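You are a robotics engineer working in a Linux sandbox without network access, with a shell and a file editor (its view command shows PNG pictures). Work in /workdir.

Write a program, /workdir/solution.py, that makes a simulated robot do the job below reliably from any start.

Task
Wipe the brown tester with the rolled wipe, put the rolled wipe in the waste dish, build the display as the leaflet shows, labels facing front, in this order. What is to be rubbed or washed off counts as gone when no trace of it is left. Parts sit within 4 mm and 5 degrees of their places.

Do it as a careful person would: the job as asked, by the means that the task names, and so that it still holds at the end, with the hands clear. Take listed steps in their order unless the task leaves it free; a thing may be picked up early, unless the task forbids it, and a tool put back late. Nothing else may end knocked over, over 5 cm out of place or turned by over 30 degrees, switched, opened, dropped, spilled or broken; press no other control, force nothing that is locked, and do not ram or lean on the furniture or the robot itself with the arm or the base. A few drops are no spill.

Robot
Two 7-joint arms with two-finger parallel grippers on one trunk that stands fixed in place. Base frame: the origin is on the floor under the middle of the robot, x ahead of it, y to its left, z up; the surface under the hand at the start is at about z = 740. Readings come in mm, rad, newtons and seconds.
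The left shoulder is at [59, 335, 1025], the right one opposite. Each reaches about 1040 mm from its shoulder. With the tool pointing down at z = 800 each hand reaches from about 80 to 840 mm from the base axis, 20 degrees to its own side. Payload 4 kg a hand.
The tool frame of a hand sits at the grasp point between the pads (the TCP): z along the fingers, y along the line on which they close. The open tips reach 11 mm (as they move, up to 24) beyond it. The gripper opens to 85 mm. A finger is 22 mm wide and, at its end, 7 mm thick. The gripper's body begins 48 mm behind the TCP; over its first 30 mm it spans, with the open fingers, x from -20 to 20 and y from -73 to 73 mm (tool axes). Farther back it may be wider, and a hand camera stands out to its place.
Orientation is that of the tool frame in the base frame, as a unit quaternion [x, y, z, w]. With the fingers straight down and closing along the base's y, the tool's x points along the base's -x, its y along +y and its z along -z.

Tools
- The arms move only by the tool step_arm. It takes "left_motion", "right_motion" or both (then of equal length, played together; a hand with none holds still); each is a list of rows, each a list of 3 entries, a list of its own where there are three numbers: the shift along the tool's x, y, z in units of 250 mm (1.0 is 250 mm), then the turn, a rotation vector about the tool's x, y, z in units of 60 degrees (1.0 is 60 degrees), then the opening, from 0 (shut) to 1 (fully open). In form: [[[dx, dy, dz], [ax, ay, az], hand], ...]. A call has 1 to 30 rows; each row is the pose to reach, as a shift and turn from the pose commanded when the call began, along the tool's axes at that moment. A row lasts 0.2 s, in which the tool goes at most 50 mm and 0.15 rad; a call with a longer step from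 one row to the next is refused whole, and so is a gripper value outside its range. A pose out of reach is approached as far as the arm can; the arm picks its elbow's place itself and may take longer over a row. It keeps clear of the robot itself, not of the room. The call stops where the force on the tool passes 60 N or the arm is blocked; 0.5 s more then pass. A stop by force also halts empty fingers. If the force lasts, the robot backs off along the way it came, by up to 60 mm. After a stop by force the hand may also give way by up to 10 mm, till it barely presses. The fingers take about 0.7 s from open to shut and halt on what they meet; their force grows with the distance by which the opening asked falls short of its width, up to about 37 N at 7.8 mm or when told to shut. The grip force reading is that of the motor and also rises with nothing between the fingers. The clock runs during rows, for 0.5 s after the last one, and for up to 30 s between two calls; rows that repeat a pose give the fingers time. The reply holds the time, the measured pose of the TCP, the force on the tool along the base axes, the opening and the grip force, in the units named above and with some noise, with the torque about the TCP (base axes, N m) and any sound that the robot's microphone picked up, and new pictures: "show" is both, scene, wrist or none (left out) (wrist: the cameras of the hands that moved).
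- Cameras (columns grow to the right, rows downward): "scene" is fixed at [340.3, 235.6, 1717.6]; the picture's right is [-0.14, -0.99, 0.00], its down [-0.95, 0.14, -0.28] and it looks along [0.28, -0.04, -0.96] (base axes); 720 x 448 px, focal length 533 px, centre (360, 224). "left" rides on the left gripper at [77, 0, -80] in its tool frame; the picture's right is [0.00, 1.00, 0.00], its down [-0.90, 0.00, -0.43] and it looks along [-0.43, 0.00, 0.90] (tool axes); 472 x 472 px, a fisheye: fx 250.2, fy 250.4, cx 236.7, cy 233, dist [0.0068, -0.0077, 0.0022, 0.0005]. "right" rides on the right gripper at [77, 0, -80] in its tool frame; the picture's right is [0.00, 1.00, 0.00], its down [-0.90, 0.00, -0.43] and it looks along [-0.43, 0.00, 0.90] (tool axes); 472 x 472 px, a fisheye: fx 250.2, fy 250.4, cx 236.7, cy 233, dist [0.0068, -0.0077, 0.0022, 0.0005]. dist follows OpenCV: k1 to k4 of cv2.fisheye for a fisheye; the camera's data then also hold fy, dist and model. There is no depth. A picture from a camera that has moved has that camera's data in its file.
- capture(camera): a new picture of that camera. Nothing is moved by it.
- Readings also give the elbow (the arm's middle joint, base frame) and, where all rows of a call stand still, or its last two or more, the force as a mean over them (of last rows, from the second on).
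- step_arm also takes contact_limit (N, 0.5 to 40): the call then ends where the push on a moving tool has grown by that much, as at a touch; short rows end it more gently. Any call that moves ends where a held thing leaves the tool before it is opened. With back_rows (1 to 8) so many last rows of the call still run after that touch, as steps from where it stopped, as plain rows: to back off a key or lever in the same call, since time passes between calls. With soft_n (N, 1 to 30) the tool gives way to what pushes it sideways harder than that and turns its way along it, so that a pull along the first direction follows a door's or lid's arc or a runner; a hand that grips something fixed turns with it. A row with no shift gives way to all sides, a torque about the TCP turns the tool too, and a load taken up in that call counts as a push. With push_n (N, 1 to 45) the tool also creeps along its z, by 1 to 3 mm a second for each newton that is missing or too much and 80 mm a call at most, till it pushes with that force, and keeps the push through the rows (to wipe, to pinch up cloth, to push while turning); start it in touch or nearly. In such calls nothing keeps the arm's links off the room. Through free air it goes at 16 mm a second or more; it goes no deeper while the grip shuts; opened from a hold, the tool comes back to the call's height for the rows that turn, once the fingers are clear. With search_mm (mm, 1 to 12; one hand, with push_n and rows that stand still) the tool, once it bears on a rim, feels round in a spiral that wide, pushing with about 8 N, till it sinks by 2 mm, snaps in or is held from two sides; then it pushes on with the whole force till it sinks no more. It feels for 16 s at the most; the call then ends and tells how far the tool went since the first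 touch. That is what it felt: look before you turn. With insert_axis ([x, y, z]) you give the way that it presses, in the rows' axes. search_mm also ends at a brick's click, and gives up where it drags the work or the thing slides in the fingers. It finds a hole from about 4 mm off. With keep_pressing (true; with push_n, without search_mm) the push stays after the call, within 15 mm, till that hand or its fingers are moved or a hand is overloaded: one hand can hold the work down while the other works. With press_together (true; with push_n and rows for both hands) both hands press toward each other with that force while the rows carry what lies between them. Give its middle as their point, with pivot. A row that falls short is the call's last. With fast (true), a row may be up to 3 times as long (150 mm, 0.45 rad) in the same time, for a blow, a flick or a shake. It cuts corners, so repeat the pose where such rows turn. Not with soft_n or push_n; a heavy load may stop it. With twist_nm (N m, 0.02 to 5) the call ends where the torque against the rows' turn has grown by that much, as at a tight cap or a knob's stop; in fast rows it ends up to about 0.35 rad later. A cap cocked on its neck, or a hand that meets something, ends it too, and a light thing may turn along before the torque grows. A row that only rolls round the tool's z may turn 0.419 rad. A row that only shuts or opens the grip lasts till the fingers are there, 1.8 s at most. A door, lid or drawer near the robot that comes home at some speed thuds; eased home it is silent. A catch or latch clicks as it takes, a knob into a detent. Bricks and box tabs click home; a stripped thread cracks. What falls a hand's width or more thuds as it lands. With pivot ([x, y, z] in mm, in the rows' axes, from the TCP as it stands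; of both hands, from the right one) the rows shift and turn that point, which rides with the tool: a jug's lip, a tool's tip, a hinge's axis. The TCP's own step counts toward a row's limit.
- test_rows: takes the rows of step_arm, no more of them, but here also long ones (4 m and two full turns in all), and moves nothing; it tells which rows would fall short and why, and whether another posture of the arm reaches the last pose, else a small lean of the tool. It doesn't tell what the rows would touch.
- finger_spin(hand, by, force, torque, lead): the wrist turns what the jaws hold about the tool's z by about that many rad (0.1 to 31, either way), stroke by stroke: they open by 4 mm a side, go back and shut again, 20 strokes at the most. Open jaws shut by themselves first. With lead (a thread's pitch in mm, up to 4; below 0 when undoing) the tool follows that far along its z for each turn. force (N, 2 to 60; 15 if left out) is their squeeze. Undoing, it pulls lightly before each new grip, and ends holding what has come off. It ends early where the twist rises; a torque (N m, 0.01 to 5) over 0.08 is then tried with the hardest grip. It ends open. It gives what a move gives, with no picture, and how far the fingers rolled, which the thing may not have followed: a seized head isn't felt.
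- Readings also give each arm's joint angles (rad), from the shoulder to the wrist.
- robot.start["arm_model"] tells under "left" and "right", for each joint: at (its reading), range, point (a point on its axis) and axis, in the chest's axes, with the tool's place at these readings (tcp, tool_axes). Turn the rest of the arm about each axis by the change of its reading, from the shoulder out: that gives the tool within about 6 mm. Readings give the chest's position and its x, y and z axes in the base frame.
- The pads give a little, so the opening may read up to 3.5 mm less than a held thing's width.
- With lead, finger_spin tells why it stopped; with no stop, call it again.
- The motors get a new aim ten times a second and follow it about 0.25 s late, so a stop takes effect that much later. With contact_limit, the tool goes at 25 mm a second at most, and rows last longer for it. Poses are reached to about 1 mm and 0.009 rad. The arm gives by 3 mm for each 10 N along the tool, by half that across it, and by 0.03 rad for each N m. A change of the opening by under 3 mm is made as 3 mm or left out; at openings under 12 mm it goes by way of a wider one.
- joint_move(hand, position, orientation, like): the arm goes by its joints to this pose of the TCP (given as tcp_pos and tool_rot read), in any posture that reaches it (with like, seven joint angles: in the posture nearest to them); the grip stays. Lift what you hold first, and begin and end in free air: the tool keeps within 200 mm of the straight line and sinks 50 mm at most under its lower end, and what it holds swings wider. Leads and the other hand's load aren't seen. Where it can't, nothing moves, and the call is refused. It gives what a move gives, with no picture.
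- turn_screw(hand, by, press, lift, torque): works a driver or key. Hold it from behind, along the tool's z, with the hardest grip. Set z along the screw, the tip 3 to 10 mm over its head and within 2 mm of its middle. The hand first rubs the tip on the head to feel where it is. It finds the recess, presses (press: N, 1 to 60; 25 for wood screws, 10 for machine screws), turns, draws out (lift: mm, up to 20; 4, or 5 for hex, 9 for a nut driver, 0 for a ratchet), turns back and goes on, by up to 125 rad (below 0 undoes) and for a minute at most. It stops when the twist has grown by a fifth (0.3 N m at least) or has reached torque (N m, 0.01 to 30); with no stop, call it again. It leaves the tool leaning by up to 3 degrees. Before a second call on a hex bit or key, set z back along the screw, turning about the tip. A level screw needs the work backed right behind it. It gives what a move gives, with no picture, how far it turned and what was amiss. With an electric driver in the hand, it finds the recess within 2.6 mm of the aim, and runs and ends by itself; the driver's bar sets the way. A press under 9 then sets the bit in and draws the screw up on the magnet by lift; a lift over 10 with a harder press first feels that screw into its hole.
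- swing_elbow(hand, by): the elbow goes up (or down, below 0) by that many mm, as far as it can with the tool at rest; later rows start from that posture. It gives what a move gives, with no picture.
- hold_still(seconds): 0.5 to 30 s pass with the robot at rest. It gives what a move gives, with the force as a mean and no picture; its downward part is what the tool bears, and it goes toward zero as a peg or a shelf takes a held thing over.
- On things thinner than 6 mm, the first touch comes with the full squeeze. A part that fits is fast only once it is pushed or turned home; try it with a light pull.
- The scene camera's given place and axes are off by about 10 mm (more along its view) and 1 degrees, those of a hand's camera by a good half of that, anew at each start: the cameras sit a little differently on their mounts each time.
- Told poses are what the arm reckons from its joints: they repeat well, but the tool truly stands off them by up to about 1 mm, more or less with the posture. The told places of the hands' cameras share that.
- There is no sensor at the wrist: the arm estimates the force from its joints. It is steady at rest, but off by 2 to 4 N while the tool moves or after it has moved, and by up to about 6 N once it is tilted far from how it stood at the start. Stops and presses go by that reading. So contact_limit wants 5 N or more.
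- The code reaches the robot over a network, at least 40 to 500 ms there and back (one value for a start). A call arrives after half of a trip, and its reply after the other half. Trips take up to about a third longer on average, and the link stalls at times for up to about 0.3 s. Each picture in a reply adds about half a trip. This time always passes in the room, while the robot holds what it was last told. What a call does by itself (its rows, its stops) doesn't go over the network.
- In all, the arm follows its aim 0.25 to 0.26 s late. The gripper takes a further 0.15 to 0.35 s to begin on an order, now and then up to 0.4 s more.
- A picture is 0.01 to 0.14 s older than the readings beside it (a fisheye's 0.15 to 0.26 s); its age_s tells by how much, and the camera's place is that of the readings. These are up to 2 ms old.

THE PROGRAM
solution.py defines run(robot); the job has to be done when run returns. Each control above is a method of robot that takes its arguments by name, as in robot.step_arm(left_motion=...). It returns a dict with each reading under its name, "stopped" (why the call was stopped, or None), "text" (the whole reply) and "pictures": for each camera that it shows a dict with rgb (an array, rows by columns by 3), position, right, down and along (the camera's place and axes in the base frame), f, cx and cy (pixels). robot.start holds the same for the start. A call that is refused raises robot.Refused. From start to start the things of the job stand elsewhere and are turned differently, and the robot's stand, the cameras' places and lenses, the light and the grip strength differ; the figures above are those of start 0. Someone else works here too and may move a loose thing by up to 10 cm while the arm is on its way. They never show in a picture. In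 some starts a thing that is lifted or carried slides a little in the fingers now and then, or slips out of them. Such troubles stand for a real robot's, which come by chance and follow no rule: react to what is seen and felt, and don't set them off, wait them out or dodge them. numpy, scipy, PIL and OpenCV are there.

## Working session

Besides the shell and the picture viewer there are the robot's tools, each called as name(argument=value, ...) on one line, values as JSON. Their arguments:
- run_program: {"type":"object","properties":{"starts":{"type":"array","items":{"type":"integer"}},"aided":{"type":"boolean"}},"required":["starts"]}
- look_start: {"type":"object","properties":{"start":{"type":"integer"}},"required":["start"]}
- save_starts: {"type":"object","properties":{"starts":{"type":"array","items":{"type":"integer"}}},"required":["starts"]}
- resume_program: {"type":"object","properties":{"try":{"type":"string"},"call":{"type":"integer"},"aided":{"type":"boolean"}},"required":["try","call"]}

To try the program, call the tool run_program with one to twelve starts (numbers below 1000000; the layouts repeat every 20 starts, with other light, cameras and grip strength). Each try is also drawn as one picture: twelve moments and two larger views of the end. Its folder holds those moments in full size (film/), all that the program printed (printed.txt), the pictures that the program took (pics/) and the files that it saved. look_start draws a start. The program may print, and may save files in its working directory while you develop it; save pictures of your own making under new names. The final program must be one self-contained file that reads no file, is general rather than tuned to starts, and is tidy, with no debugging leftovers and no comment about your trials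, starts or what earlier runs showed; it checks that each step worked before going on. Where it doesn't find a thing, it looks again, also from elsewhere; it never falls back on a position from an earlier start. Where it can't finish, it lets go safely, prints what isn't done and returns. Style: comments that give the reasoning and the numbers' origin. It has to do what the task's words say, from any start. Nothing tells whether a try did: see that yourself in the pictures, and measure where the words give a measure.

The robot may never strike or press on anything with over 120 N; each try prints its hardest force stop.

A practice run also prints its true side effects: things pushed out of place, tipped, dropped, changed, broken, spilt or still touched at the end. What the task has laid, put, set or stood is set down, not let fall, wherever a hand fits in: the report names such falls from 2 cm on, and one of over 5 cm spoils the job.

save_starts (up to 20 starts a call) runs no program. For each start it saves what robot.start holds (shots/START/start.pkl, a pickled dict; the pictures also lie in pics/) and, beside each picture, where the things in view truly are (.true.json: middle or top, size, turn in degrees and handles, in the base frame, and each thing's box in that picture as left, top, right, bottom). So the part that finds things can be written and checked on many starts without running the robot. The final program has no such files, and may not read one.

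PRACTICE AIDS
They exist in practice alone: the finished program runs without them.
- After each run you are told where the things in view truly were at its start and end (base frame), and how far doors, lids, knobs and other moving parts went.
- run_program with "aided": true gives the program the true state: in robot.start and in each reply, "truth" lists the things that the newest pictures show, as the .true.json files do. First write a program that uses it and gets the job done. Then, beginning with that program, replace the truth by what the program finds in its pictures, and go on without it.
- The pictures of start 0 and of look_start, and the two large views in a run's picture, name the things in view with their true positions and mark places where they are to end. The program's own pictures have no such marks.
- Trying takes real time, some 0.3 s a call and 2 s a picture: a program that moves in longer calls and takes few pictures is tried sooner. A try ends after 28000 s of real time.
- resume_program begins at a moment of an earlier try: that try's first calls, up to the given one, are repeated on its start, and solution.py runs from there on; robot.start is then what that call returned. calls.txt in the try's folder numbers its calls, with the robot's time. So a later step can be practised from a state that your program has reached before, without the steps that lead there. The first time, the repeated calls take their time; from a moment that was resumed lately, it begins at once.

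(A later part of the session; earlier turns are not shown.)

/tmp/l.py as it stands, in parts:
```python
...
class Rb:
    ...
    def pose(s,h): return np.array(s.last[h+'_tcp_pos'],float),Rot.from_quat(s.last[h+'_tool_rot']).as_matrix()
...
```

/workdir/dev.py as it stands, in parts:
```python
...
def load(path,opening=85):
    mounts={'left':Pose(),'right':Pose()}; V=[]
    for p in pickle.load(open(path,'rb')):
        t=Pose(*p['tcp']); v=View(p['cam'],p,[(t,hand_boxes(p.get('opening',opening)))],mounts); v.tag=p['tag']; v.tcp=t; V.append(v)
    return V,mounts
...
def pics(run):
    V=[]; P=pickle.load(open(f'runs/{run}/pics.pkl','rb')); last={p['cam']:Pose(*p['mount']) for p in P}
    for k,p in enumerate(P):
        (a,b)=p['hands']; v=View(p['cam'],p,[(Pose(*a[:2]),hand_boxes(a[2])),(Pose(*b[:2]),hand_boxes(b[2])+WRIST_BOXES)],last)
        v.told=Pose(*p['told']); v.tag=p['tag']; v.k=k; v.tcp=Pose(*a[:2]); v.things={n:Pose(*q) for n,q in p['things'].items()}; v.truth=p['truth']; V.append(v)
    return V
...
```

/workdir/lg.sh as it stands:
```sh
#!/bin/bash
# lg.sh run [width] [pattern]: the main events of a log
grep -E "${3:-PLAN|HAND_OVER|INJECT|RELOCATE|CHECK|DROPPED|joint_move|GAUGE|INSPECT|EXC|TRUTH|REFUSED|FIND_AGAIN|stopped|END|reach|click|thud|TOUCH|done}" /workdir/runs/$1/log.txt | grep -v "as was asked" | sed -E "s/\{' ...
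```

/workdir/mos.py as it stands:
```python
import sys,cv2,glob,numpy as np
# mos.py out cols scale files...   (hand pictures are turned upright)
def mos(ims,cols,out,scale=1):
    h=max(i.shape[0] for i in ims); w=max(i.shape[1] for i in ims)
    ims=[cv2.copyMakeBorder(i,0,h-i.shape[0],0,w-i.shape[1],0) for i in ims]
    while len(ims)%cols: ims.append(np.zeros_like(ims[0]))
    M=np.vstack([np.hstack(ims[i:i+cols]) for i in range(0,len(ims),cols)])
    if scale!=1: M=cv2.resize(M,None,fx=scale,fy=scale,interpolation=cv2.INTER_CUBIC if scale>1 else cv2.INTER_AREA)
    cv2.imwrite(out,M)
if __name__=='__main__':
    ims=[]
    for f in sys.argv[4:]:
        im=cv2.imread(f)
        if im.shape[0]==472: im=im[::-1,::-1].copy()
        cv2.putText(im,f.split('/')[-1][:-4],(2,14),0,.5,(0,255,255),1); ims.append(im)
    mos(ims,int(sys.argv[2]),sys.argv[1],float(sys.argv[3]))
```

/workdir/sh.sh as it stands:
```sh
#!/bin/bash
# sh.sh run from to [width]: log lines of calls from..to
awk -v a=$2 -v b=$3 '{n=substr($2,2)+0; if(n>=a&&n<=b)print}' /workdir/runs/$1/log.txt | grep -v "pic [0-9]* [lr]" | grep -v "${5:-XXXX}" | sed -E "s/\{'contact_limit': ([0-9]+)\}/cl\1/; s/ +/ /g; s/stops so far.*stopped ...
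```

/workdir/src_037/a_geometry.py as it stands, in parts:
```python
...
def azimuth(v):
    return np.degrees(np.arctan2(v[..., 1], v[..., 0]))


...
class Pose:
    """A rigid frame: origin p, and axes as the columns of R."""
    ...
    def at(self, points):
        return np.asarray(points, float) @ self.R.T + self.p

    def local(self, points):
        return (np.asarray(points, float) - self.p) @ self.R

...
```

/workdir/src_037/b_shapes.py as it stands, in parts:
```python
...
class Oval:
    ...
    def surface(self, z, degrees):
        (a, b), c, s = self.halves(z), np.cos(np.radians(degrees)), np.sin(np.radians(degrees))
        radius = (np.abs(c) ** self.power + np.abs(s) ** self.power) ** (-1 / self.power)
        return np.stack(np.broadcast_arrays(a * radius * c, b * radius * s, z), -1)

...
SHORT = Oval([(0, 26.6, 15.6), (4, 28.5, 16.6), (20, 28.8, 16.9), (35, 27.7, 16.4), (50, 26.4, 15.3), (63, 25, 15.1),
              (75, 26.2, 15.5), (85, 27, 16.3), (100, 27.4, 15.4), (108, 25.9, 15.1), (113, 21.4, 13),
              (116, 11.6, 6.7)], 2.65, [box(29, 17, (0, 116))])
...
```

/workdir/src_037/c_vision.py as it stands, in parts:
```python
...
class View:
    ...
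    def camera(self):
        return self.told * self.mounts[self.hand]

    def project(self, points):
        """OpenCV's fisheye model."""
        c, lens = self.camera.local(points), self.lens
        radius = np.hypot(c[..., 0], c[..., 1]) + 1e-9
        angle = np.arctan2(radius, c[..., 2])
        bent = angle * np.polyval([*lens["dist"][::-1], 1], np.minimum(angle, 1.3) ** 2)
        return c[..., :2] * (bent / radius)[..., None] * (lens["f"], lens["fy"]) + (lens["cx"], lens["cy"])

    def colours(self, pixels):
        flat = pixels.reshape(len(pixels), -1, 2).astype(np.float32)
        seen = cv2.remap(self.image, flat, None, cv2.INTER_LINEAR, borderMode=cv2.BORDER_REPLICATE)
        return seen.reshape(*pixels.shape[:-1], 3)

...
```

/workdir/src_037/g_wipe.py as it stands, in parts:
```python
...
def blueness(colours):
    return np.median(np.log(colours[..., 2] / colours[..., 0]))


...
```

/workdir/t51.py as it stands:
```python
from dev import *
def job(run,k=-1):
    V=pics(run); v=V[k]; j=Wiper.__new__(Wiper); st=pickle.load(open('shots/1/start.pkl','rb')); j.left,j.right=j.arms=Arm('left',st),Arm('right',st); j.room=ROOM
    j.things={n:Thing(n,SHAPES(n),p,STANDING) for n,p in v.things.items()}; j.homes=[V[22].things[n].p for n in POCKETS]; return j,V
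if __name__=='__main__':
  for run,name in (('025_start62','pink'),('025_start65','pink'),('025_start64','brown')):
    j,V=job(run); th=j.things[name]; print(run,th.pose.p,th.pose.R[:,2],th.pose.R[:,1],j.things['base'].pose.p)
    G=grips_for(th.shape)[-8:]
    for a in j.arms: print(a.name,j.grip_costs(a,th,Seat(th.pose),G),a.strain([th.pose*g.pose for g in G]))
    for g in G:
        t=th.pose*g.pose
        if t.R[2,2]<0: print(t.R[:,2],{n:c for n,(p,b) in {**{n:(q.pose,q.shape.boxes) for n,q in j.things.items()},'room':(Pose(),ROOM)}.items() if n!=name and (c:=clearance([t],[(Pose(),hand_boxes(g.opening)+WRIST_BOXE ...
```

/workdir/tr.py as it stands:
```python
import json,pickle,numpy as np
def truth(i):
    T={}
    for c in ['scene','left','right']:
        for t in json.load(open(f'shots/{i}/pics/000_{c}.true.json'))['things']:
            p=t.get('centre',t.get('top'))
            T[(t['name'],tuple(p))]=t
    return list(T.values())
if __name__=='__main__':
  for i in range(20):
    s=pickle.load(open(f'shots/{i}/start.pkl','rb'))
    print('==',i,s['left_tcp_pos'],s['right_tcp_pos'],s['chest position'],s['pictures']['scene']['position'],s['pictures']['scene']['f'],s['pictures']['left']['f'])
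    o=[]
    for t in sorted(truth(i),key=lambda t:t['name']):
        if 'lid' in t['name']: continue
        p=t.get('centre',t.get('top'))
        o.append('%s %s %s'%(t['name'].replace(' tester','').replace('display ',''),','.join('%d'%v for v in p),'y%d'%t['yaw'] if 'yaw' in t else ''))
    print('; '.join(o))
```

View /workdir/runs/037_start108/film.png

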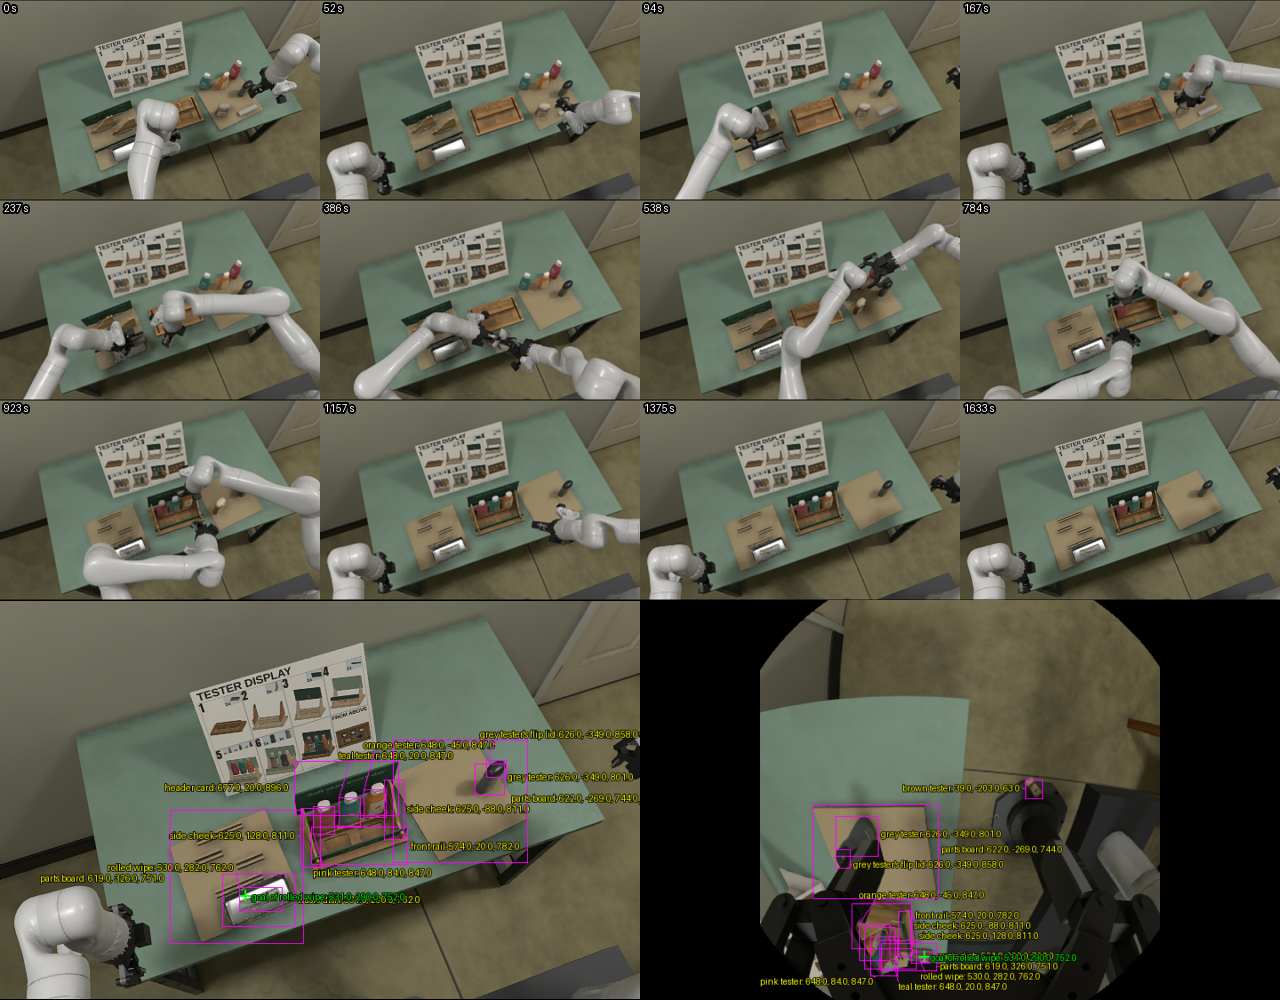

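```bash
cd /workdir; cat src/y_res.txt; cat mkres.py; cat src/y_drop.txt; cat src/y_nowipe.txt; ./sh.sh 037_start109 366 392 170 | head -50; ./lg.sh 037_start109 170 "GAUGE brown|TOUCH depth|CHECK" | head -40
```

```text
_CASES = {350.1: {'name': 'pink', 'bias': [0.9, -1.2, 0.0], 'things': {'base': [[625.122, 19.702, 740.0], [-0.0, -0.0, -1.57177]], 'header': [[677.908, 19.363, 839.213], [0.00298, -0.00384, -1.57167]], 'first cheek': [[625.262, -88.15, 749.879], [0.00285, -0.00287, -0.00206]], 'second cheek': [[625.22, 128.292, 749.142], [0.00464, -0.0012, -0.00409]], 'rail': [[573.502, 19.907, 764.147], [-0.00218, -0.00295, -1.57457]], 'dish': [[564.1, 312.67, 747.489], [-0.00036, -1e-05, -1.31912]], 'pink': [[583.919, -120.301, 748.0], [-0.0, -0.0, -2.04715]], 'teal': [[752.874, -173.015, 747.94], [0.00031, -0.001, -1.29442]], 'orange': [[735.126, -258.392, 748.192], [0.00051, -0.00015, -1.45126]], 'brown': [[612.821, -181.652, 748.213], [-0.00055, 6e-05, -1.67759]], 'grey': [[657.939, -340.813, 747.792], [0.00119, -0.00125, -1.34321]], 'wipe': [[564.827, -316.792, 748.51], [0.00014, 0.00018, -1.56049]]}, 'mounts': {'right': [[-1.146, -0.047, -4.906], [0.0012, -0.00497, -0.00274]], 'left': [[-4.863, 0.627, -9.737], [-0.001, -0.0004, 0.00115]]}, 'homes': [[765.6725895081368, -356.2835677163135, 747.8588026758117], [752.8736444922998, -173.01542444403475, 747.9395462288348], [735.1258184021441, -258.3924787820899, 748.1922999582891], [612.8206434886898, -181.65186229918606, 748.2125168733752], [657.9385420831441, -340.81336730083825, 747.7918456119015]], 'colours': {'first cheek': [128.6999969482422, 104.19999694824219, 67.5999984741211], 'second cheek': [112.5999984741211, 91.69999694824219, 58.900001525878906], 'header': [40.099998474121094, 59.79999923706055, 44.0],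 'rail': [55.599998474121094, 65.5999984741211, 52.0], 'pink': [[148.2, 72.0, 82.3], [196.0, 186.2, 176.0]], 'teal': [[50.2, 99.8, 94.4], [168.2, 169.5, 162.0]], 'orange': [[169.7, 105.1, 54.4], [182.0, 173.3, 158.6]], 'brown': [[82.5, 58.8, 38.0], [169.5, 159.9, 142.1]], 'grey': [[74.7, 72.6, 63.0], [57.0, 58.3, 56.4]]}}, 418.6: {'name': 'pink', 'bias': [1.8, -0.3, 0.0], 'things': {'base': [[625.511, 220.164, 740.0], [0.0, 0.0, -1.5707]], 'header': [[677.997, 220.785, 839.398], [0.00185, -0.00469, -1.57409]], 'first cheek': [[625.895, 112.05, 749.872], [0.00398, 0.00159, 0.00147]], 'second cheek': [[625.195, 328.295, 749.293], [0.00554, -0.00039, 0.00238]], 'rail': [[574.426, 219.842, 765.053], [-0.00446, 0.00282, -1.56907]], 'dish': [[529.82, 478.617, 747.27], [0.00013, 0.00043, -1.58712]], 'pink': [[591.697, 150.501, 748.0], [-0.0, -0.0, -1.62964]], 'teal': [[764.95, 2.025, 747.89], [0.00038, -0.00111, -1.46402]], 'orange': [[724.253, -90.684, 747.881], [0.00176, -0.00134, -2.87359]], 'brown': [[624.877, 10.177, 747.789], [8e-05, 0.00015, -1.78801]], 'grey': [[650.103, -153.105, 747.635], [0.00056, -0.00073, -1.49201]], 'wipe': [[561.319, -113.321, 748.612], [-2e-05, -6e-05, -1.68424]]}, 'mounts': {'right': [[9.186, 4.557, 7.924], [0.0062, 0.01221, -0.0081]], 'left': [[4.289, 0.204, 4.089], [0.00904, 0.01032, 0.00389]]}, 'homes': [[749.0058628367849, -167.01815674582033, 747.9293263796802], [764.9495521458161, 2.0245297672066096, 747.8901563766929], [724.2530186362727, -90.68369803494701, 747.8811851550087], [624.8773564275256, 10.177202716100608, 747.7893038944493], [650.1029796394234, -153.10483904749654, 747.6346482413555]], 'colours': {'first cheek': [98.19999694824219, 79.80000305175781, 49.79999923706055], 'second cheek': [86.5, 71.19999694824219, 44.599998474121094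], 'header': [28.600000381469727, 43.900001525878906, 30.399999618530273], 'rail': [50.29999923706055, 61.400001525878906, 49.29999923706055], 'pink': [[121.4, 61.3, 69.4], [160.6, 158.4, 148.4]], 'teal': [[47.6, 97.7, 91.5], [159.7, 166.0, 157.0]], 'orange': [[157.7, 101.4, 51.7], [169.1, 167.2, 150.6]], 'brown': [[72.1, 53.5, 33.9], [148.1, 145.4, 126.8]], 'grey': [[66.3, 65.7, 55.7], [50.6, 52.7, 49.9]]}}, 149.1: {'name': 'first cheek', 'bias': [0.3, 0.1, 0.0], 'things': {'base': [[625.633, 170.757, 740.0], [0.0, 0.0, -1.56914]], 'header': [[724.839, 511.988, 748.095], [0.06693, -0.05767, -1.43963]], 'first cheek': [[563.74, 309.987, 748.0], [0.0, 0.0, -0.622]], 'second cheek': [[633.183, 454.457, 748.181], [0.00094, -0.00051, -1.44152]], 'rail': [[580.581, 493.008, 747.855], [-0.00266, 0.00255, -1.44134]], 'dish': [[530.669, 456.582, 747.925], [-4e-05, 0.00037, -1.43959]], 'pink': [[700.083, -218.242, 747.999], [0.00038, -0.00088, -1.6194]], 'teal': [[697.066, -39.303, 748.061], [0.00033, -0.00141, -1.55437]], 'orange': [[674.054, -134.858, 748.259], [0.00018, 0.00047, -1.40646]], 'brown': [[549.833, -63.134, 747.727], [0.00064, 2e-05, -1.59525]], 'grey': [[600.442, -219.832, 747.605], [0.00123, -0.00118, -1.34714]], 'wipe': [[505.195, -196.659, 748.538], [0.00023, 8e-05, -1.52428]]}, 'mounts': {'right': [[-1.081, 4.707, -3.294], [-0.00214, -0.00534, -0.00457]], 'left': [[-2.275, -1.096, -12.039], [0.00144, -0.00608, -0.00305]]}, 'homes': [[700.0834317883181, -218.24177431963065, 747.9991855602558], [697.066372931217, -39.30316772820275, 748.0611384079497], [674.0543967074489, -134.85806718201312, 748.2589666333298], [549.8334799077636, -63.13373707863002, 747.7271124657275], [600.4423447179022, -219.832277630853, 747.6053426875566]], 'colours': {'first cheek': [125.19999694824219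, 97.4000015258789, 56.70000076293945], 'second cheek': [107.5999984741211, 85.0, 49.599998474121094], 'header': [38.099998474121094, 53.29999923706055, 34.900001525878906], 'rail': [58.20000076293945, 65.80000305175781, 46.599998474121094], 'pink': [[157.1, 77.1, 81.3], [207.9, 199.4, 173.9]], 'teal': [[62.5, 124.6, 110.0], [209.7, 211.7, 188.8]], 'orange': [[199.7, 125.0, 60.2], [214.1, 206.2, 175.5]], 'brown': [[107.7, 77.5, 46.5], [221.3, 210.7, 174.1]], 'grey': [[83.6, 80.8, 63.8], [63.8, 64.8, 57.2]]}}, 179.6: {'name': 'second cheek', 'bias': [-0.4, 1.5, 0.0], 'things': {'base': [[625.221, 20.834, 740.0], [-0.0, -0.0, -1.57195]], 'header': [[750.561, 289.752, 747.961], [0.06878, -0.08283, -1.80192]], 'first cheek': [[624.561, -87.835, 749.49], [-0.00083, -0.00251, -0.00462]], 'second cheek': [[624.684, 129.264, 748.0], [0.0, 0.0, -0.002]], 'rail': [[609.131, 322.775, 747.425], [0.0092, -0.01147, -1.80122]], 'dish': [[549.044, 306.034, 747.335], [-0.00015, 0.00012, -1.7991]], 'pink': [[717.953, -367.629, 747.75], [0.00015, -0.00108, -1.56764]], 'teal': [[701.019, -198.375, 747.942], [0.00054, -0.00115, -1.22738]], 'orange': [[678.271, -279.707, 747.77], [-0.00107, -0.00054, 2.95876]], 'brown': [[574.879, -201.723, 747.866], [-0.00033, -0.00055, -1.89103]], 'grey': [[617.825, -372.945, 747.653], [0.00108, -0.00148, -1.32914]], 'wipe': [[523.084, -352.608, 748.401], [7e-05, 0.0, -1.49856]]}, 'mounts': {'right': [[1.197, -1.571, -14.029], [0.00227, -0.00574, 0.00503]], 'left': [[2.158, -4.78, -7.363], [-0.00573, 0.00714, -0.01122]]}, 'homes': [[717.9526588257119, -367.62861355522125, 747.7501869478713], [701.018599624074, -198.37526112856852, 747.9421654618329], [678.2713012496063, -279.7071533720006, 747.7704267675653], [574.879064771056, -201.7234579519569, 747.8662844935739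], [617.8251747735188, -372.9454929400869, 747.6533434768182]], 'colours': {'first cheek': [99.19999694824219, 80.80000305175781, 48.400001525878906], 'second cheek': [84.4000015258789, 69.80000305175781, 41.5], 'header': [28.5, 44.0, 30.0], 'rail': [40.099998474121094, 50.20000076293945, 36.70000076293945], 'pink': [[111.8, 53.3, 57.3], [148.0, 137.8, 122.5]], 'teal': [[41.2, 81.4, 72.2], [138.3, 138.3, 124.0]], 'orange': [[131.7, 80.0, 38.0], [141.2, 131.9, 110.9]], 'brown': [[67.7, 47.6, 28.9], [139.2, 129.4, 108.2]], 'grey': [[56.6, 54.3, 44.1], [43.2, 43.5, 39.5]]}}, 509.6: {'name': 'orange', 'bias': [1.3, 0.6, 0.0], 'things': {'base': [[625.895, 20.793, 740.0], [0.0, 0.0, -1.57026]], 'header': [[677.171, 21.703, 839.027], [-0.00138, -0.00032, -1.57398]], 'first cheek': [[626.208, -87.2, 749.821], [0.00361, -0.00381, 0.00051]], 'second cheek': [[626.637, 128.792, 749.002], [0.00168, -0.0016, -0.00248]], 'rail': [[574.002, 20.188, 764.072], [-0.01348, -0.00597, -1.56882]], 'dish': [[557.2, 301.851, 747.575], [-0.00027, -9e-05, -1.54402]], 'pink': [[649.536, 85.646, 779.21], [0.00658, -0.0103, -1.55469]], 'teal': [[651.539, 20.156, 779.117], [0.01051, -0.01596, -1.59342]], 'orange': [[595.804, -164.011, 748.0], [0.0, 0.0, -1.53236]], 'brown': [[604.412, -207.118, 747.86], [0.0003, -0.00084, -0.88925]], 'grey': [[642.559, -349.512, 747.53], [0.00112, -0.00108, -1.40132]], 'wipe': [[550.546, -321.98, 748.449], [0.00017, 0.00012, -1.59665]]}, 'mounts': {'right': [[-4.775, 1.688, -10.081], [-0.00671, -0.00349, -0.0051]], 'left': [[3.84, 3.919, 14.688], [0.01033, -0.00784, 0.00348]]}, 'homes': [[742.3138072145961, -354.9412551890501, 747.9907176423524], [743.1465262210335, -185.07456148874445, 748.0880438554872], [722.2857882291718, -269.96085910964797, 748.17498972794], [604.4121520132645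, -207.11818172291305, 747.8595854915725], [642.5593996382119, -349.51152971417076, 747.5302171265948]], 'colours': {'first cheek': [101.5, 81.5, 48.79999923706055], 'second cheek': [89.30000305175781, 71.9000015258789, 42.900001525878906], 'header': [29.700000762939453, 45.599998474121094, 30.899999618530273], 'rail': [41.5, 49.70000076293945, 36.79999923706055], 'pink': [[120.5, 56.8, 59.2], [159.5, 146.8, 126.6]], 'teal': [[44.9, 87.6, 75.9], [150.7, 148.9, 130.3]], 'orange': [[153.0, 92.4, 43.6], [164.1, 152.3, 127.0]], 'brown': [[68.0, 47.1, 27.4], [139.6, 127.9, 102.7]], 'grey': [[64.1, 59.9, 46.6], [48.9, 48.1, 41.7]]}}}
def _run0(robot):
    c = _CASES[min(_CASES, key=lambda t: abs(t - robot.start["time"]))]; job = Wiper(robot); P = lambda q: Pose(q[0], spin(q[1]))
    job.right.bias += c["bias"]; job.right.aim += job.right.bias; job.right.pose += job.right.bias; job.homes = list(map(np.array, c["homes"]))
    job.mounts.update({h: P(q) for h, q in c["mounts"].items()})
    for n, q in c["things"].items():
        sh = {'base':BASE,'header':HEADER,'rail':RAIL,'dish':DISH,'wipe':WIPE}.get(n) or (CHEEK if 'cheek' in n else TALL if n in TINTS[TALL] else SHORT)
        job.things[n] = t = Thing(n, sh, P(q), SLOTTED if isinstance(sh, Plate) else STANDING); t.colours = np.array(c["colours"].get(n, 0))
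    job.things["base"].least_support = 0
    for a in job.arms: a.opening = min(a.gap, 85)
    try:
        job.insist(job.recover, Moved(job.things[c["name"]])); job.insist(job.install, c["name"]); c["name"] == "pink" and job.insist(job.install, "teal")
    except Trouble as e: print("Stopped", e)
    job.let_go(); print(job.doubts)
# embeds the states before logged falls, for resume_program
import t60,re
from t51 import *
C={}
for a in sys.argv[1:]:
    run,name,call=a.split(':'); call=int(call); name=name.replace('_',' '); P=pickle.load(open(f'runs/{run}/pics.pkl','rb')); p=next(p for p in P if p['n']>call)
    t=float([l for l in open(f'runs/{run}/calls.txt') if l.startswith('%d '%call)][0].split()[1])
    bias=[float(x) for x in re.search(r'SURVEY bias \[(.*?)\]',open(f'runs/{run}/log.txt').read()).group(1).split()]
    L=lambda q:[np.round(q[0],3).tolist(),rotation_vector(q[1]).round(5).tolist()]
    C[t]=dict(name=name,bias=bias,things={n:L(q) for n,q in p['things'].items()},mounts={q['cam']:L(q['mount']) for q in P},homes=[P[18]['things'][n][0].tolist() for n in POCKETS],
      colours={n:np.round(t60.colours(run,n),1).tolist() for n in SEATS})
open('src/y_res.txt','w').write('''
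_CASES = %r
def _run0(robot):
    c = _CASES[min(_CASES, key=lambda t: abs(t - robot.start["time"]))]; job = Wiper(robot); P = lambda q: Pose(q[0], spin(q[1]))
    job.right.bias += c["bias"]; job.right.aim += job.right.bias; job.right.pose += job.right.bias; job.homes = list(map(np.array, c["homes"]))
    job.mounts.update({h: P(q) for h, q in c["mounts"].items()})
    for n, q in c["things"].items():
        sh = {'base':BASE,'header':HEADER,'rail':RAIL,'dish':DISH,'wipe':WIPE}.get(n) or (CHEEK if 'cheek' in n else TALL if n in TINTS[TALL] else SHORT)
        job.things[n] = t = Thing(n, sh, P(q), SLOTTED if isinstance(sh, Plate) else STANDING); t.colours = np.array(c["colours"].get(n, 0))
    job.things["base"].least_support = 0
    for a in job.arms: a.opening = min(a.gap, 85)
    try:
        job.insist(job.recover, Moved(job.things[c["name"]])); job.insist(job.install, c["name"]); c["name"] == "pink" and job.insist(job.install, "teal")
    except Trouble as e: print("Stopped", e)
    job.let_go(); print(job.doubts)
'''%C)

_travel0, _DROPS = Mover.travel, {}
def _travel(self, arm, goal):
    if not _DROPS:
        g = np.random.default_rng(int(abs(self.robot.start["left_tcp_pos"][1]) * 10))
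        _DROPS.update({str(n): g.uniform(.05, .95) for n in (g.choice(["first cheek", "second cheek", "rail", "rail", "header"]), *g.permutation(list(POCKETS))[:1])}, done=0)
    if arm.load and _DROPS.get(arm.load.name) and "place" in _stack() and arm.joints[5] > 0:
        rows = self.route(arm, goal) + [goal]; k = int(len(rows) * _DROPS.pop(arm.load.name)) + 1
        m = arm.motion([arm.aim.offset(r) for r in rows[:k + 2][:30]])
        for r in list(m.values())[0][k - 1:]: r[2] = (arm.grip.width + 5) / 85
        _log("INJECT", arm.load.name, rows[k].p); load, arm.load = arm.load, None
        self.call("step_arm", **m); arm.aim = arm.pose; arm.load = load
        self.set_opening(arm, 0)
    _travel0(self, arm, goal)
Mover.travel = _travel

Wiper.wipe_lid = Wiper.wipe_sides = Wiper.discard_wipe = lambda s: None
#366 settle/move R2 [726.9 -180.6 891.2] o45.5 F[-1. 1.7 -1.9] q[-0.1 1.1 -1. 1. 0.9 1.3 -0.8] 
#367 grasp/set_opening R1 [726.9 -180.7 891. ] o29.7 F[-1.1 1.8 -1.8] q[-0.1 1.1 -1. 1. 0.9 1.3 -0.8] 
#368 pick/move R5 [726.5 -180.7 918.9] o29.7 F[0. 2.7 -2.7] q[-0.1 1. -1. 1. 0.9 1.3 -0.7] 
#369 DROPPED orange carry/place/travel/play [array([450. , 520. , 1009.7]), array([628. , -88.4, 1038.4])]
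#369 EXC in install Dropped the orange is not where it was
#370 recover/lift R3 [628. -88.4 1079. ] o0.0 F[-0.7 0.9 -2.2] q[0.1 0.8 -1. 0.9 0.8 1.6 -0.8] 
#371 recover/set_opening R1 [628. -88.3 1078.7] o29.9 F[0. 0.7 -1.7] q[0.1 0.8 -1. 0.9 0.8 1.6 -0.8] 
#372 look/travel R12 [472.1 -16.1 937.1] o85.1 F[0.2 0.6 -1.8] q[0.6 0.8 -0.8 1.5 1.1 1.5 -1.6] 
#374 look/travel R8 [479.1 -121.5 958.2] o85.1 F[0.4 3.1 -1.9] q[-0.4 0.5 -1.2 2. 0.9 0.7 -1.3] 
#376 look/travel R8 [550.7 -208.9 969.1] o85.1 F[-0.1 1.8 -0.6] q[-0.8 1.1 -1.5 1.5 0.6 1.1 -0.6] 
#377 FIT recover/find_again TALL [92, 93, 94] sup 0.11 n 177 (626.6 -86.2 748.0 y-94.8 t0.0) d [-2.4 -4.9 0. 0. -0. -2.5]
#377 FIT recover/find_again SHORT [92, 93, 94] sup 0.63 n 438 (623.4 -84.0 748.1 y-89.7 t0.3) d [-0.4 0.1 -0.7 0. 0.1 -0.2]
#377 FIT recover/find_again SHORT [92, 93, 94] sup 0.74 n 358 (638.5 -249.0 747.5 y-88.6 t0.0) d [1.5 1.2 -0.3 0. 0. -0.3]
#377 FIT relocate/confirmed TALL [92, 93, 94] sup 0.77 n 21 (649.2 119.4 779.0 y-90.5 t0.0) d [0.1 0.6 -0. -0. 0. -0.5]
#377 FIT relocate/confirmed TALL [92, 93, 94] sup 0.75 n 405 (654.2 -142.8 772.8 y170.6 t91.7) d [5.5 -1. 0.9 -0.2 -3.4 7.8]
#377 FIT relocate/confirmed TALL [92, 93, 94] sup 0.76 n 407 (654.2 -142.8 772.7 y-10.4 t91.7) d [-5.9 -0.5 1.5 -0.6 5.2 5. ]
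#377 FIT relocate/confirmed TALL [92, 93, 94] sup 0.76 n 404 (653.6 -142.6 774.2 y172.7 t92.3) d [-6.5 -2.2 1.1 -0.9 4.6 2.6]
#377 FIT relocate/confirmed TALL [92, 93, 94] sup 0.76 n 404 (654.0 -142.8 773.3 y-5.9 t92.0) d [-2.4 3.3 0.1 1. -0.1 12.4]
#377 FIT relocate/confirmed TALL [92, 93, 94] sup 0.76 n 403 (653.8 -142.7 773.6 y172.9 t92.1) d [0.3 -3. 0.3 -0.8 0.5 10.5]
#377 FIT relocate/confirmed TALL [92, 93, 94] sup 0.53 n 406 (650.7 -141.0 772.8 y-37.2 t92.1) d [0.4 -3.4 0.2 -2.7 0.1 -4.5]
#377 RELOCATE orange 115 True (653.6 -142.6 774.2 y172.7 t92.3)
#377 FIND_AGAIN orange(653.6 -142.6 774.2 y172.7 t92.3)
#377 RECOVER done
#377 PLAN orange right tilt 110 width 39 -> hand-over [10.4 -4.3 40.9]
#377 EXC in install NoWay the right arm has no free way to [659. -172. 838.]
#378 recover/unwind R7 [551. -208.5 1130.3] o58.4 F[0.7 0.7 -1.5] q[-0.7 0.9 -1.6 1.2 0.4 1.5 -0.6] 
#379 recover/unwind joint_move R0 [520.2 -299.7 1129.8] o58.4 F[-0.3 0.9 -2.2] q[-0.5 0.5 -1.1 1.1 0.5 1.7 -1.4] 
#379 UNWIND done
#379 RECOVER done
#379 PLAN orange right tilt 110 width 39 -> hand-over [10.4 -4.3 40.9]
#379 EXC in install NoWay the right arm has no free way to [659. -172. 838.]
#380 recover/unwind R1 [520.3 -299.8 1129.9] o58.4 F[-0.2 0.8 -2.2] q[-0.5 0.5 -1.1 1.1 0.5 1.7 -1.4] 
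#381 recover/unwind joint_move R0 [520.2 -299.6 1129.9] o58.4 F[-0.2 2.6 -1. ] q[-0.5 0.5 -1. 1.1 0.4 1.7 -1.4] 
#381 UNWIND done
#381 RECOVER done
#381 PLAN orange right tilt 70 width 23 -> hand-over [10.4 4.3 133.1]
#382 grasp/travel R24 [548.4 -261.5 827.7] o31.3 F[-0.3 2.7 -1.2] q[-0.5 0.8 -0.9 2.3 2.2 0.7 -1. ] 
#383 FIT sighted/refit TALL [95] sup 0.76 n 152 (653.1 -142.6 774.6 y-174.3 t93.3) d [0.4 0.4 0.2 0.4 -1. -1. ]
#383 FIT sighted/refit TALL [92, 93, 94, 95] sup 0.75 n 555 (653.6 -142.5 773.9 y174.9 t92.3) d [-0.3 -0. -0. 0. -0. -0.5]
#384 grasp/move cl12 R5 [581.3 -255.6 780.1] o31.3 F[-2.9 -0.1 3.5] q[-0.5 1. -0.9 2.2 2.3 0.7 -1. ] 
#385 FIT sighted/refit TALL [96] sup 0.67 n 155 (653.1 -142.9 774.6 y178.3 t92.6) d [0.7 0.3 0.6 0.1 -0.2 -0.2]
#385 FIT sighted/refit TALL [92, 93, 94, 95, 96] sup 0.73 n 712 (653.6 -142.6 773.9 y176.1 t92.3) d [0. -0. 0. -0.1 0.1 -0.4]
#386 settle/move R2 [581.6 -255.8 780.1] o31.3 F[-2.5 0.3 1.4] q[-0.5 1. -0.9 2.2 2.3 0.7 -1. ] 
#387 settle/move R2 [581.6 -255.7 780. ] o31.3 F[-3.4 0.3 3.3] q[-0.5 1. -0.9 2.2 2.3 0.7 -1. ] 
#388 settle/move R2 [581.9 -254.8 778.9] o31.5 F[-3.7 1.5 5.5] q[-0.5 1. -0.9 2.2 2.2 0.7 -1. ] 
#389 grasp/set_opening R1 [583.2 -255.6 778.9] o24.4 F[-0.7 1. 2. ] q[-0.5 1. -0.9 2.2 2.3 0.7 -1. ] 
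#390 pick/move R5 [583.3 -255. 822.5] o22.1 F[1.3 2.7 -4.4] q[-0.5 0.8 -0.9 2.1 2.1 0.6 -0.9] 
#391 hand_over/travel R30 [578.5 -108.4 1011.2] o22.1 F[-0.8 2.7 -3.2] q[-0.6 1. -1.4 1.5 0.3 0.9 -1.2] 
#392 hand_over/travel R19 [537.6 -66.9 943.6] o22.1 F[0.9 1.1 -1.7] q[-0.6 1.3 -1.2 1.5 -0.2 0.9 -1.8] 
#59 GAUGE brown pic 21 sup 0.67 slide [-1. 0.7 1.2 -0.2 0.1 -1.3]
#90 TOUCH depth -1.6
#98 LID_IS_CLEAN CHECK True
#113 GAUGE brown pic 32 sup 0.57 slide [ 1. -0. -0.3 -0.1 -2.4 -0.4]
#115 GAUGE brown pic 33 sup 0.59 slide [-0.2 -0.3 1.8 -0.7 1.1 0.6]
#118 TOUCH depth -3.9
#125 GAUGE brown pic 34 sup 0.59 slide [-0.3 -0. 0.1 -0.3 1. 1.7]
#125 SIDE_IS_CLEAN CHECK True
#129 TOUCH depth -2.0
#134 GAUGE brown pic 35 sup 0.62 slide [-0.2 0.5 0.6 2.4 -0.9 0.6]
#134 SIDE_IS_CLEAN CHECK True
#136 GAUGE brown pic 36 sup 0.59 slide [-0.7 0.2 0.1 -0.6 4.4 2.7]
#139 TOUCH depth -2.1
#146 GAUGE brown pic 37 sup 0.57 slide [-0.5 0.2 0.7 -1.4 4.2 2.5]
#146 SIDE_IS_CLEAN CHECK True
#150 TOUCH depth -0.4
#155 GAUGE brown pic 38 sup 0.55 slide [-3.8 -0. -2.5 1.9 -5. 1.1]
#155 SIDE_IS_CLEAN CHECK False
#158 TOUCH depth -0.6
#163 GAUGE brown pic 39 sup 0.53 slide [-3.9 0.2 -2.5 2.3 -5. 1.3]
#163 SIDE_IS_CLEAN CHECK False
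#166 TOUCH depth -0.1
#171 GAUGE brown pic 40 sup 0.55 slide [-3.9 0.3 -2.1 2.5 -4.8 1.5]
#171 SIDE_IS_CLEAN CHECK False
#182 DISH_IS_FILLED CHECK True
#191 GAUGE brown pic 43 sup 0.67 slide [-1.5 -0. 1.4 4.2 1.6 3.2]
#456 GAUGE brown pic 114 sup 0.59 slide [ 1.5 -0.2 -0.8 -1.1 -0.1 -3. ]
```

```bash
cd /workdir; cat src/y_drop.txt >/dev/null; python3 t66.py 037_start109:32,33,34,35 037_start109:36,37,38,40; ./sh.sh 037_start109 146 171 150 | grep -v FIT
```

```text
32 90 12 [-0.72, -0.41, -0.33]
33 -180 17 [-0.7, -0.64, -0.5, -0.41]
34 -180 4 [-1.05, -1.0, -1.01, -0.98]
35 90 12 [-1.01, -0.93, -0.35]
36 0 4 [-0.75, -0.63, -0.54, -0.43]
37 0 4 [-1.06, -0.99, -0.97, -0.98]
38 -90 10 [-1.07, -0.77, -0.34]
40 -90 10 [-1.06, -0.75, -0.33]
#146 GAUGE brown pic 37 sup 0.57 slide [-0.5 0.2 0.7 -1.4 4.2 2.5]
#146 SIDE_IS_CLEAN CHECK True
#147 wipe_sides/roll_to R5 [454.8 49.9 860.6] o54.5 F[0.4 2.9 -1.5] q[1.3 0.9 1. 2.3 0.9 -1.2 2.1] 
#148 wipe_sides/rub_side L5 [530.6 135.2 831. ] o3.7 F[1.8 -1.7 -0.8] q[-0.7 1.3 -1.3 1.7 0.6 0.8 -0.1] R5 [459.6 45. 826.2] o54.5 F[-0.5 2.5 -1. ] q[
#149 touch/move L3 [518.1 124.7 812.4] o3.7 F[0.9 0. 0.7] q[-0.7 1.3 -1.2 1.7 0.6 0.7 -0.1] 
#150 touch/move cl7 L13 [514.2 120.6 805. ] o3.7 F[1. 0.1 1.6] q[-0.6 1.3 -1.2 1.8 0.6 0.7 -0.1] TOUCH9
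#150 TOUCH depth -0.4
#151 wipe_sides/rub_side L30 [486.7 78.6 846. ] o3.7 F[4.5 0.6 2.1] q[-0.6 1.2 -1.2 1.8 0.6 0.6 -0.2] 
#152 wipe_sides/rub_side L18 [512.2 118.8 806.4] o3.7 F[2.4 -1.5 3.9] q[-0.6 1.3 -1.2 1.8 0.6 0.7 -0.1] 
#153 wipe_sides/rub_side L6 [453.5 184.6 872.2] o3.7 F[0.6 -3.2 -1.7] q[-0.5 1.2 -1.2 1.4 0.4 1.4 0. ] 
#154 rub_side/lift R2 [458.4 44.8 847.5] o54.5 F[0.9 3.5 -3.6] q[1.2 0.9 1. 2.3 0.9 -1.2 2.1] 
#155 GAUGE brown pic 38 sup 0.55 slide [-3.8 -0. -2.5 1.9 -5. 1.1]
#155 SIDE_IS_CLEAN CHECK False
#156 wipe_sides/rub_side L5 [532.4 136.1 830.8] o3.7 F[1.5 -0.3 -1.4] q[-0.7 1.3 -1.2 1.7 0.5 0.8 -0.1] R5 [458.8 45.6 826.9] o54.5 F[-0.1 2.1 -2.6] q
#157 touch/move L3 [519.2 124.4 812. ] o3.7 F[1.1 -2.1 0. ] q[-0.6 1.3 -1.2 1.7 0.6 0.7 -0.1] 
#158 touch/move cl7 L12 [514.5 120.9 805. ] o3.7 F[-1. 1.2 1.4] q[-0.6 1.3 -1.2 1.7 0.6 0.7 -0.1] TOUCH8
#158 TOUCH depth -0.6
#159 wipe_sides/rub_side L30 [486.7 78.5 845.6] o3.7 F[4.2 4.2 1.7] q[-0.6 1.2 -1.2 1.8 0.5 0.6 -0.2] 
#160 wipe_sides/rub_side L18 [512.3 117.6 806.4] o3.7 F[2. -1.1 5. ] q[-0.6 1.3 -1.2 1.8 0.6 0.6 -0.1] 
#161 wipe_sides/rub_side L6 [453.3 184.4 871.5] o3.7 F[0.7 -2.2 0.1] q[-0.5 1.2 -1.2 1.4 0.4 1.4 0. ] 
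#162 rub_side/lift R2 [458.4 44.6 847. ] o54.5 F[0.5 2.6 -3.7] q[1.2 0.9 1. 2.3 0.9 -1.2 2.1] 
#163 GAUGE brown pic 39 sup 0.53 slide [-3.9 0.2 -2.5 2.3 -5. 1.3]
#163 SIDE_IS_CLEAN CHECK False
#164 wipe_sides/rub_side L5 [531.3 134.7 830.3] o3.7 F[-0.2 -1.2 -0.5] q[-0.7 1.2 -1.2 1.7 0.5 0.7 -0. ] R5 [459. 45.7 826.7] o54.5 F[1.3 3.2 -1. ] q[
#165 touch/move L3 [518.9 124.5 812. ] o3.7 F[-0.3 -1.5 -0.2] q[-0.6 1.2 -1.2 1.7 0.5 0.7 -0. ] 
#166 touch/move cl7 L12 [514.6 120.1 804.7] o3.7 F[1.1 -1.1 1.5] q[-0.6 1.2 -1.1 1.8 0.5 0.6 -0. ] TOUCH8
#166 TOUCH depth -0.1
#167 wipe_sides/rub_side L30 [486.5 79.6 843.7] o3.7 F[6.4 1.9 2.9] q[-0.6 1.1 -1.2 1.8 0.5 0.5 -0.1] 
#168 wipe_sides/rub_side L18 [512.3 119. 804.8] o3.7 F[3.3 -0.6 4.4] q[-0.6 1.2 -1.1 1.8 0.5 0.6 -0. ] 
#169 wipe_sides/rub_side L6 [452.3 185.1 871.9] o3.7 F[1.8 -1.9 -3.6] q[-0.5 1.1 -1.1 1.4 0.3 1.4 0.1] 
#170 rub_side/lift R2 [458.8 44.8 846.5] o54.5 F[0.4 2.5 -3.2] q[1.2 0.9 1. 2.3 0.9 -1.2 2.1] 
#171 GAUGE brown pic 40 sup 0.55 slide [-3.9 0.3 -2.1 2.5 -4.8 1.5]
#171 SIDE_IS_CLEAN CHECK False
```

View /workdir/v/a.png

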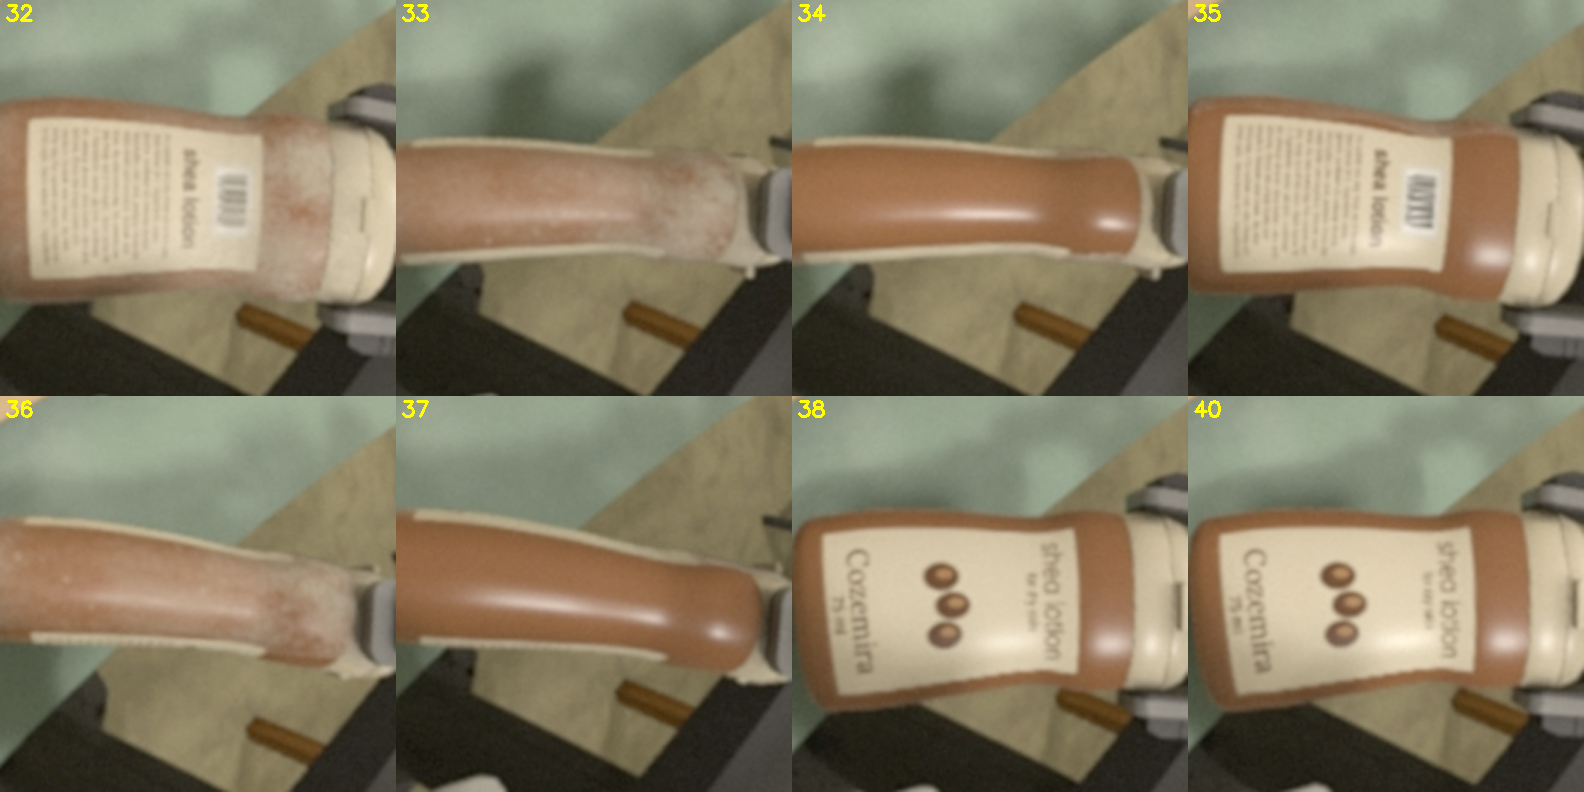

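```bash
cd /workdir; cat > t72.py <<'EOF'
# margins of the side check for several percentiles
from dev import *
import glob,re
QS=(50,30,20,10)
rows=[]
for d in sorted(glob.glob('runs/03[57]_start*')+glob.glob('runs/03[89]_start*')+glob.glob('runs/04*_start*')):
    try: P=pickle.load(open(d+'/pics.pkl','rb'))
    except: continue
    ks=[k for k,p in enumerate(P) if 'watch' in p['tag'] and 'fit' in p]
    if not ks: continue
    V=pics(d[5:]); white=None
    for k in ks:
        v=V[k]; pose=Pose(*P[k]['fit'])
        middle = 90 * round(azimuth(pose.local(v.camera.p)) / 90)
        col=v.colours(v.project(pose.at(SHORT.surface(np.arange(100)[:, None], middle + np.arange(-30, 31, 3)))))+1
        label = 4 + np.diff(np.median(col[4:19, :, 1], 1)).argmax()
        bands=((8, 22), (30, 48), (56, 72), (82, 88)) if middle%180==0 else ((label - 3, label - 1), (81, 87))
        if white is None: white=blueness(col[20:32])
        b=np.log(col[...,2]/col[...,0])
        rows.append((d[-3:],k,'after' if 'side_is_clean' in P[k]['tag'] else 'before',middle%180==0,np.array([[white-np.percentile(b[l:h],q) for l,h in bands] for q in QS])))
np.set_printoptions(precision=2)
for narrow in (True,False):
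    for when in ('before','after'):
        R=[r for r in rows if r[2]==when and r[3]==narrow]; M=np.array([r[4] for r in R])
        print('narrow' if narrow else 'wide',when,len(R))
        for i,q in enumerate(QS):
            if when=='before': print('  q',q,'max per band',M[:,i].max(0),'2nd',np.sort(M[:,i],0)[-2],'median',np.median(M[:,i],0))
            else:
                o=np.argsort(M[:,i].min(1))[:8]; print('  q',q,[(R[j][0],R[j][1],int(M[j,i].argmin()),round(float(M[j,i].min()),2)) for j in o])
EOF
python3 t72.py
```

```text
narrow before 25
  q 50 max per band [0.7  0.66 0.66 0.64] 2nd [0.45 0.35 0.23 0.11] median [0.41 0.31 0.19 0.06]
  q 30 max per band [0.71 0.69 0.69 0.68] 2nd [0.48 0.39 0.25 0.17] median [0.45 0.35 0.21 0.1 ]
  q 20 max per band [0.72 0.71 0.71 0.68] 2nd [0.51 0.42 0.26 0.22] median [0.46 0.38 0.23 0.13]
  q 10 max per band [0.74 0.74 0.72 0.7 ] 2nd [0.54 0.45 0.3  0.33] median [0.48 0.42 0.25 0.2 ]
narrow after 27
  q 50 [('104', 46, 3, 0.07), ('104', 47, 3, 0.09), ('104', 48, 3, 0.11), ('102', 34, 3, 0.18), ('110', 34, 3, 0.61), ('108', 37, 3, 0.62), ('108', 34, 3, 0.62), ('103', 34, 3, 0.62)]
  q 30 [('104', 46, 3, 0.1), ('104', 47, 3, 0.12), ('104', 48, 3, 0.15), ('102', 34, 3, 0.2), ('108', 37, 3, 0.64), ('108', 34, 3, 0.64), ('110', 34, 3, 0.65), ('103', 34, 3, 0.65)]
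  q 20 [('104', 46, 3, 0.15), ('104', 47, 3, 0.17), ('104', 48, 3, 0.17), ('102', 34, 3, 0.23), ('108', 37, 3, 0.65), ('110', 34, 3, 0.65), ('103', 34, 3, 0.66), ('108', 34, 3, 0.66)]
  q 10 [('104', 47, 3, 0.29), ('102', 34, 3, 0.29), ('104', 46, 3, 0.29), ('104', 48, 3, 0.31), ('110', 34, 3, 0.66), ('103', 34, 3, 0.66), ('108', 37, 3, 0.67), ('110', 37, 3, 0.67)]
wide before 13
  q 50 max per band [0.41 0.1 ] 2nd [0.4  0.09] median [0.38 0.07]
  q 30 max per band [0.44 0.19] 2nd [0.43 0.19] median [0.42 0.17]
  q 20 max per band [0.46 0.24] 2nd [0.46 0.24] median [0.44 0.22]
  q 10 max per band [0.48 0.38] 2nd [0.48 0.36] median [0.47 0.33]
wide after 28
  q 50 [('103', 39, 1, 0.21), ('103', 38, 1, 0.23), ('103', 40, 1, 0.24), ('109', 40, 1, 0.42), ('109', 39, 1, 0.44), ('109', 38, 1, 0.44), ('104', 44, 1, 0.6), ('109', 35, 1, 0.6)]
  q 30 [('103', 39, 1, 0.57), ('103', 38, 1, 0.58), ('109', 40, 1, 0.58), ('109', 39, 1, 0.58), ('103', 40, 1, 0.58), ('109', 38, 1, 0.6), ('110', 35, 1, 0.63), ('110', 38, 1, 0.63)]
  q 20 [('103', 39, 1, 0.6), ('103', 38, 1, 0.61), ('103', 40, 1, 0.62), ('109', 40, 1, 0.63), ('108', 35, 1, 0.64), ('110', 35, 1, 0.64), ('110', 38, 1, 0.64), ('103', 35, 1, 0.64)]
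  q 10 [('103', 39, 1, 0.64), ('108', 35, 1, 0.65), ('110', 38, 1, 0.65), ('110', 35, 1, 0.65), ('103', 40, 1, 0.65), ('103', 35, 1, 0.65), ('103', 38, 1, 0.66), ('108', 38, 1, 0.66)]
```

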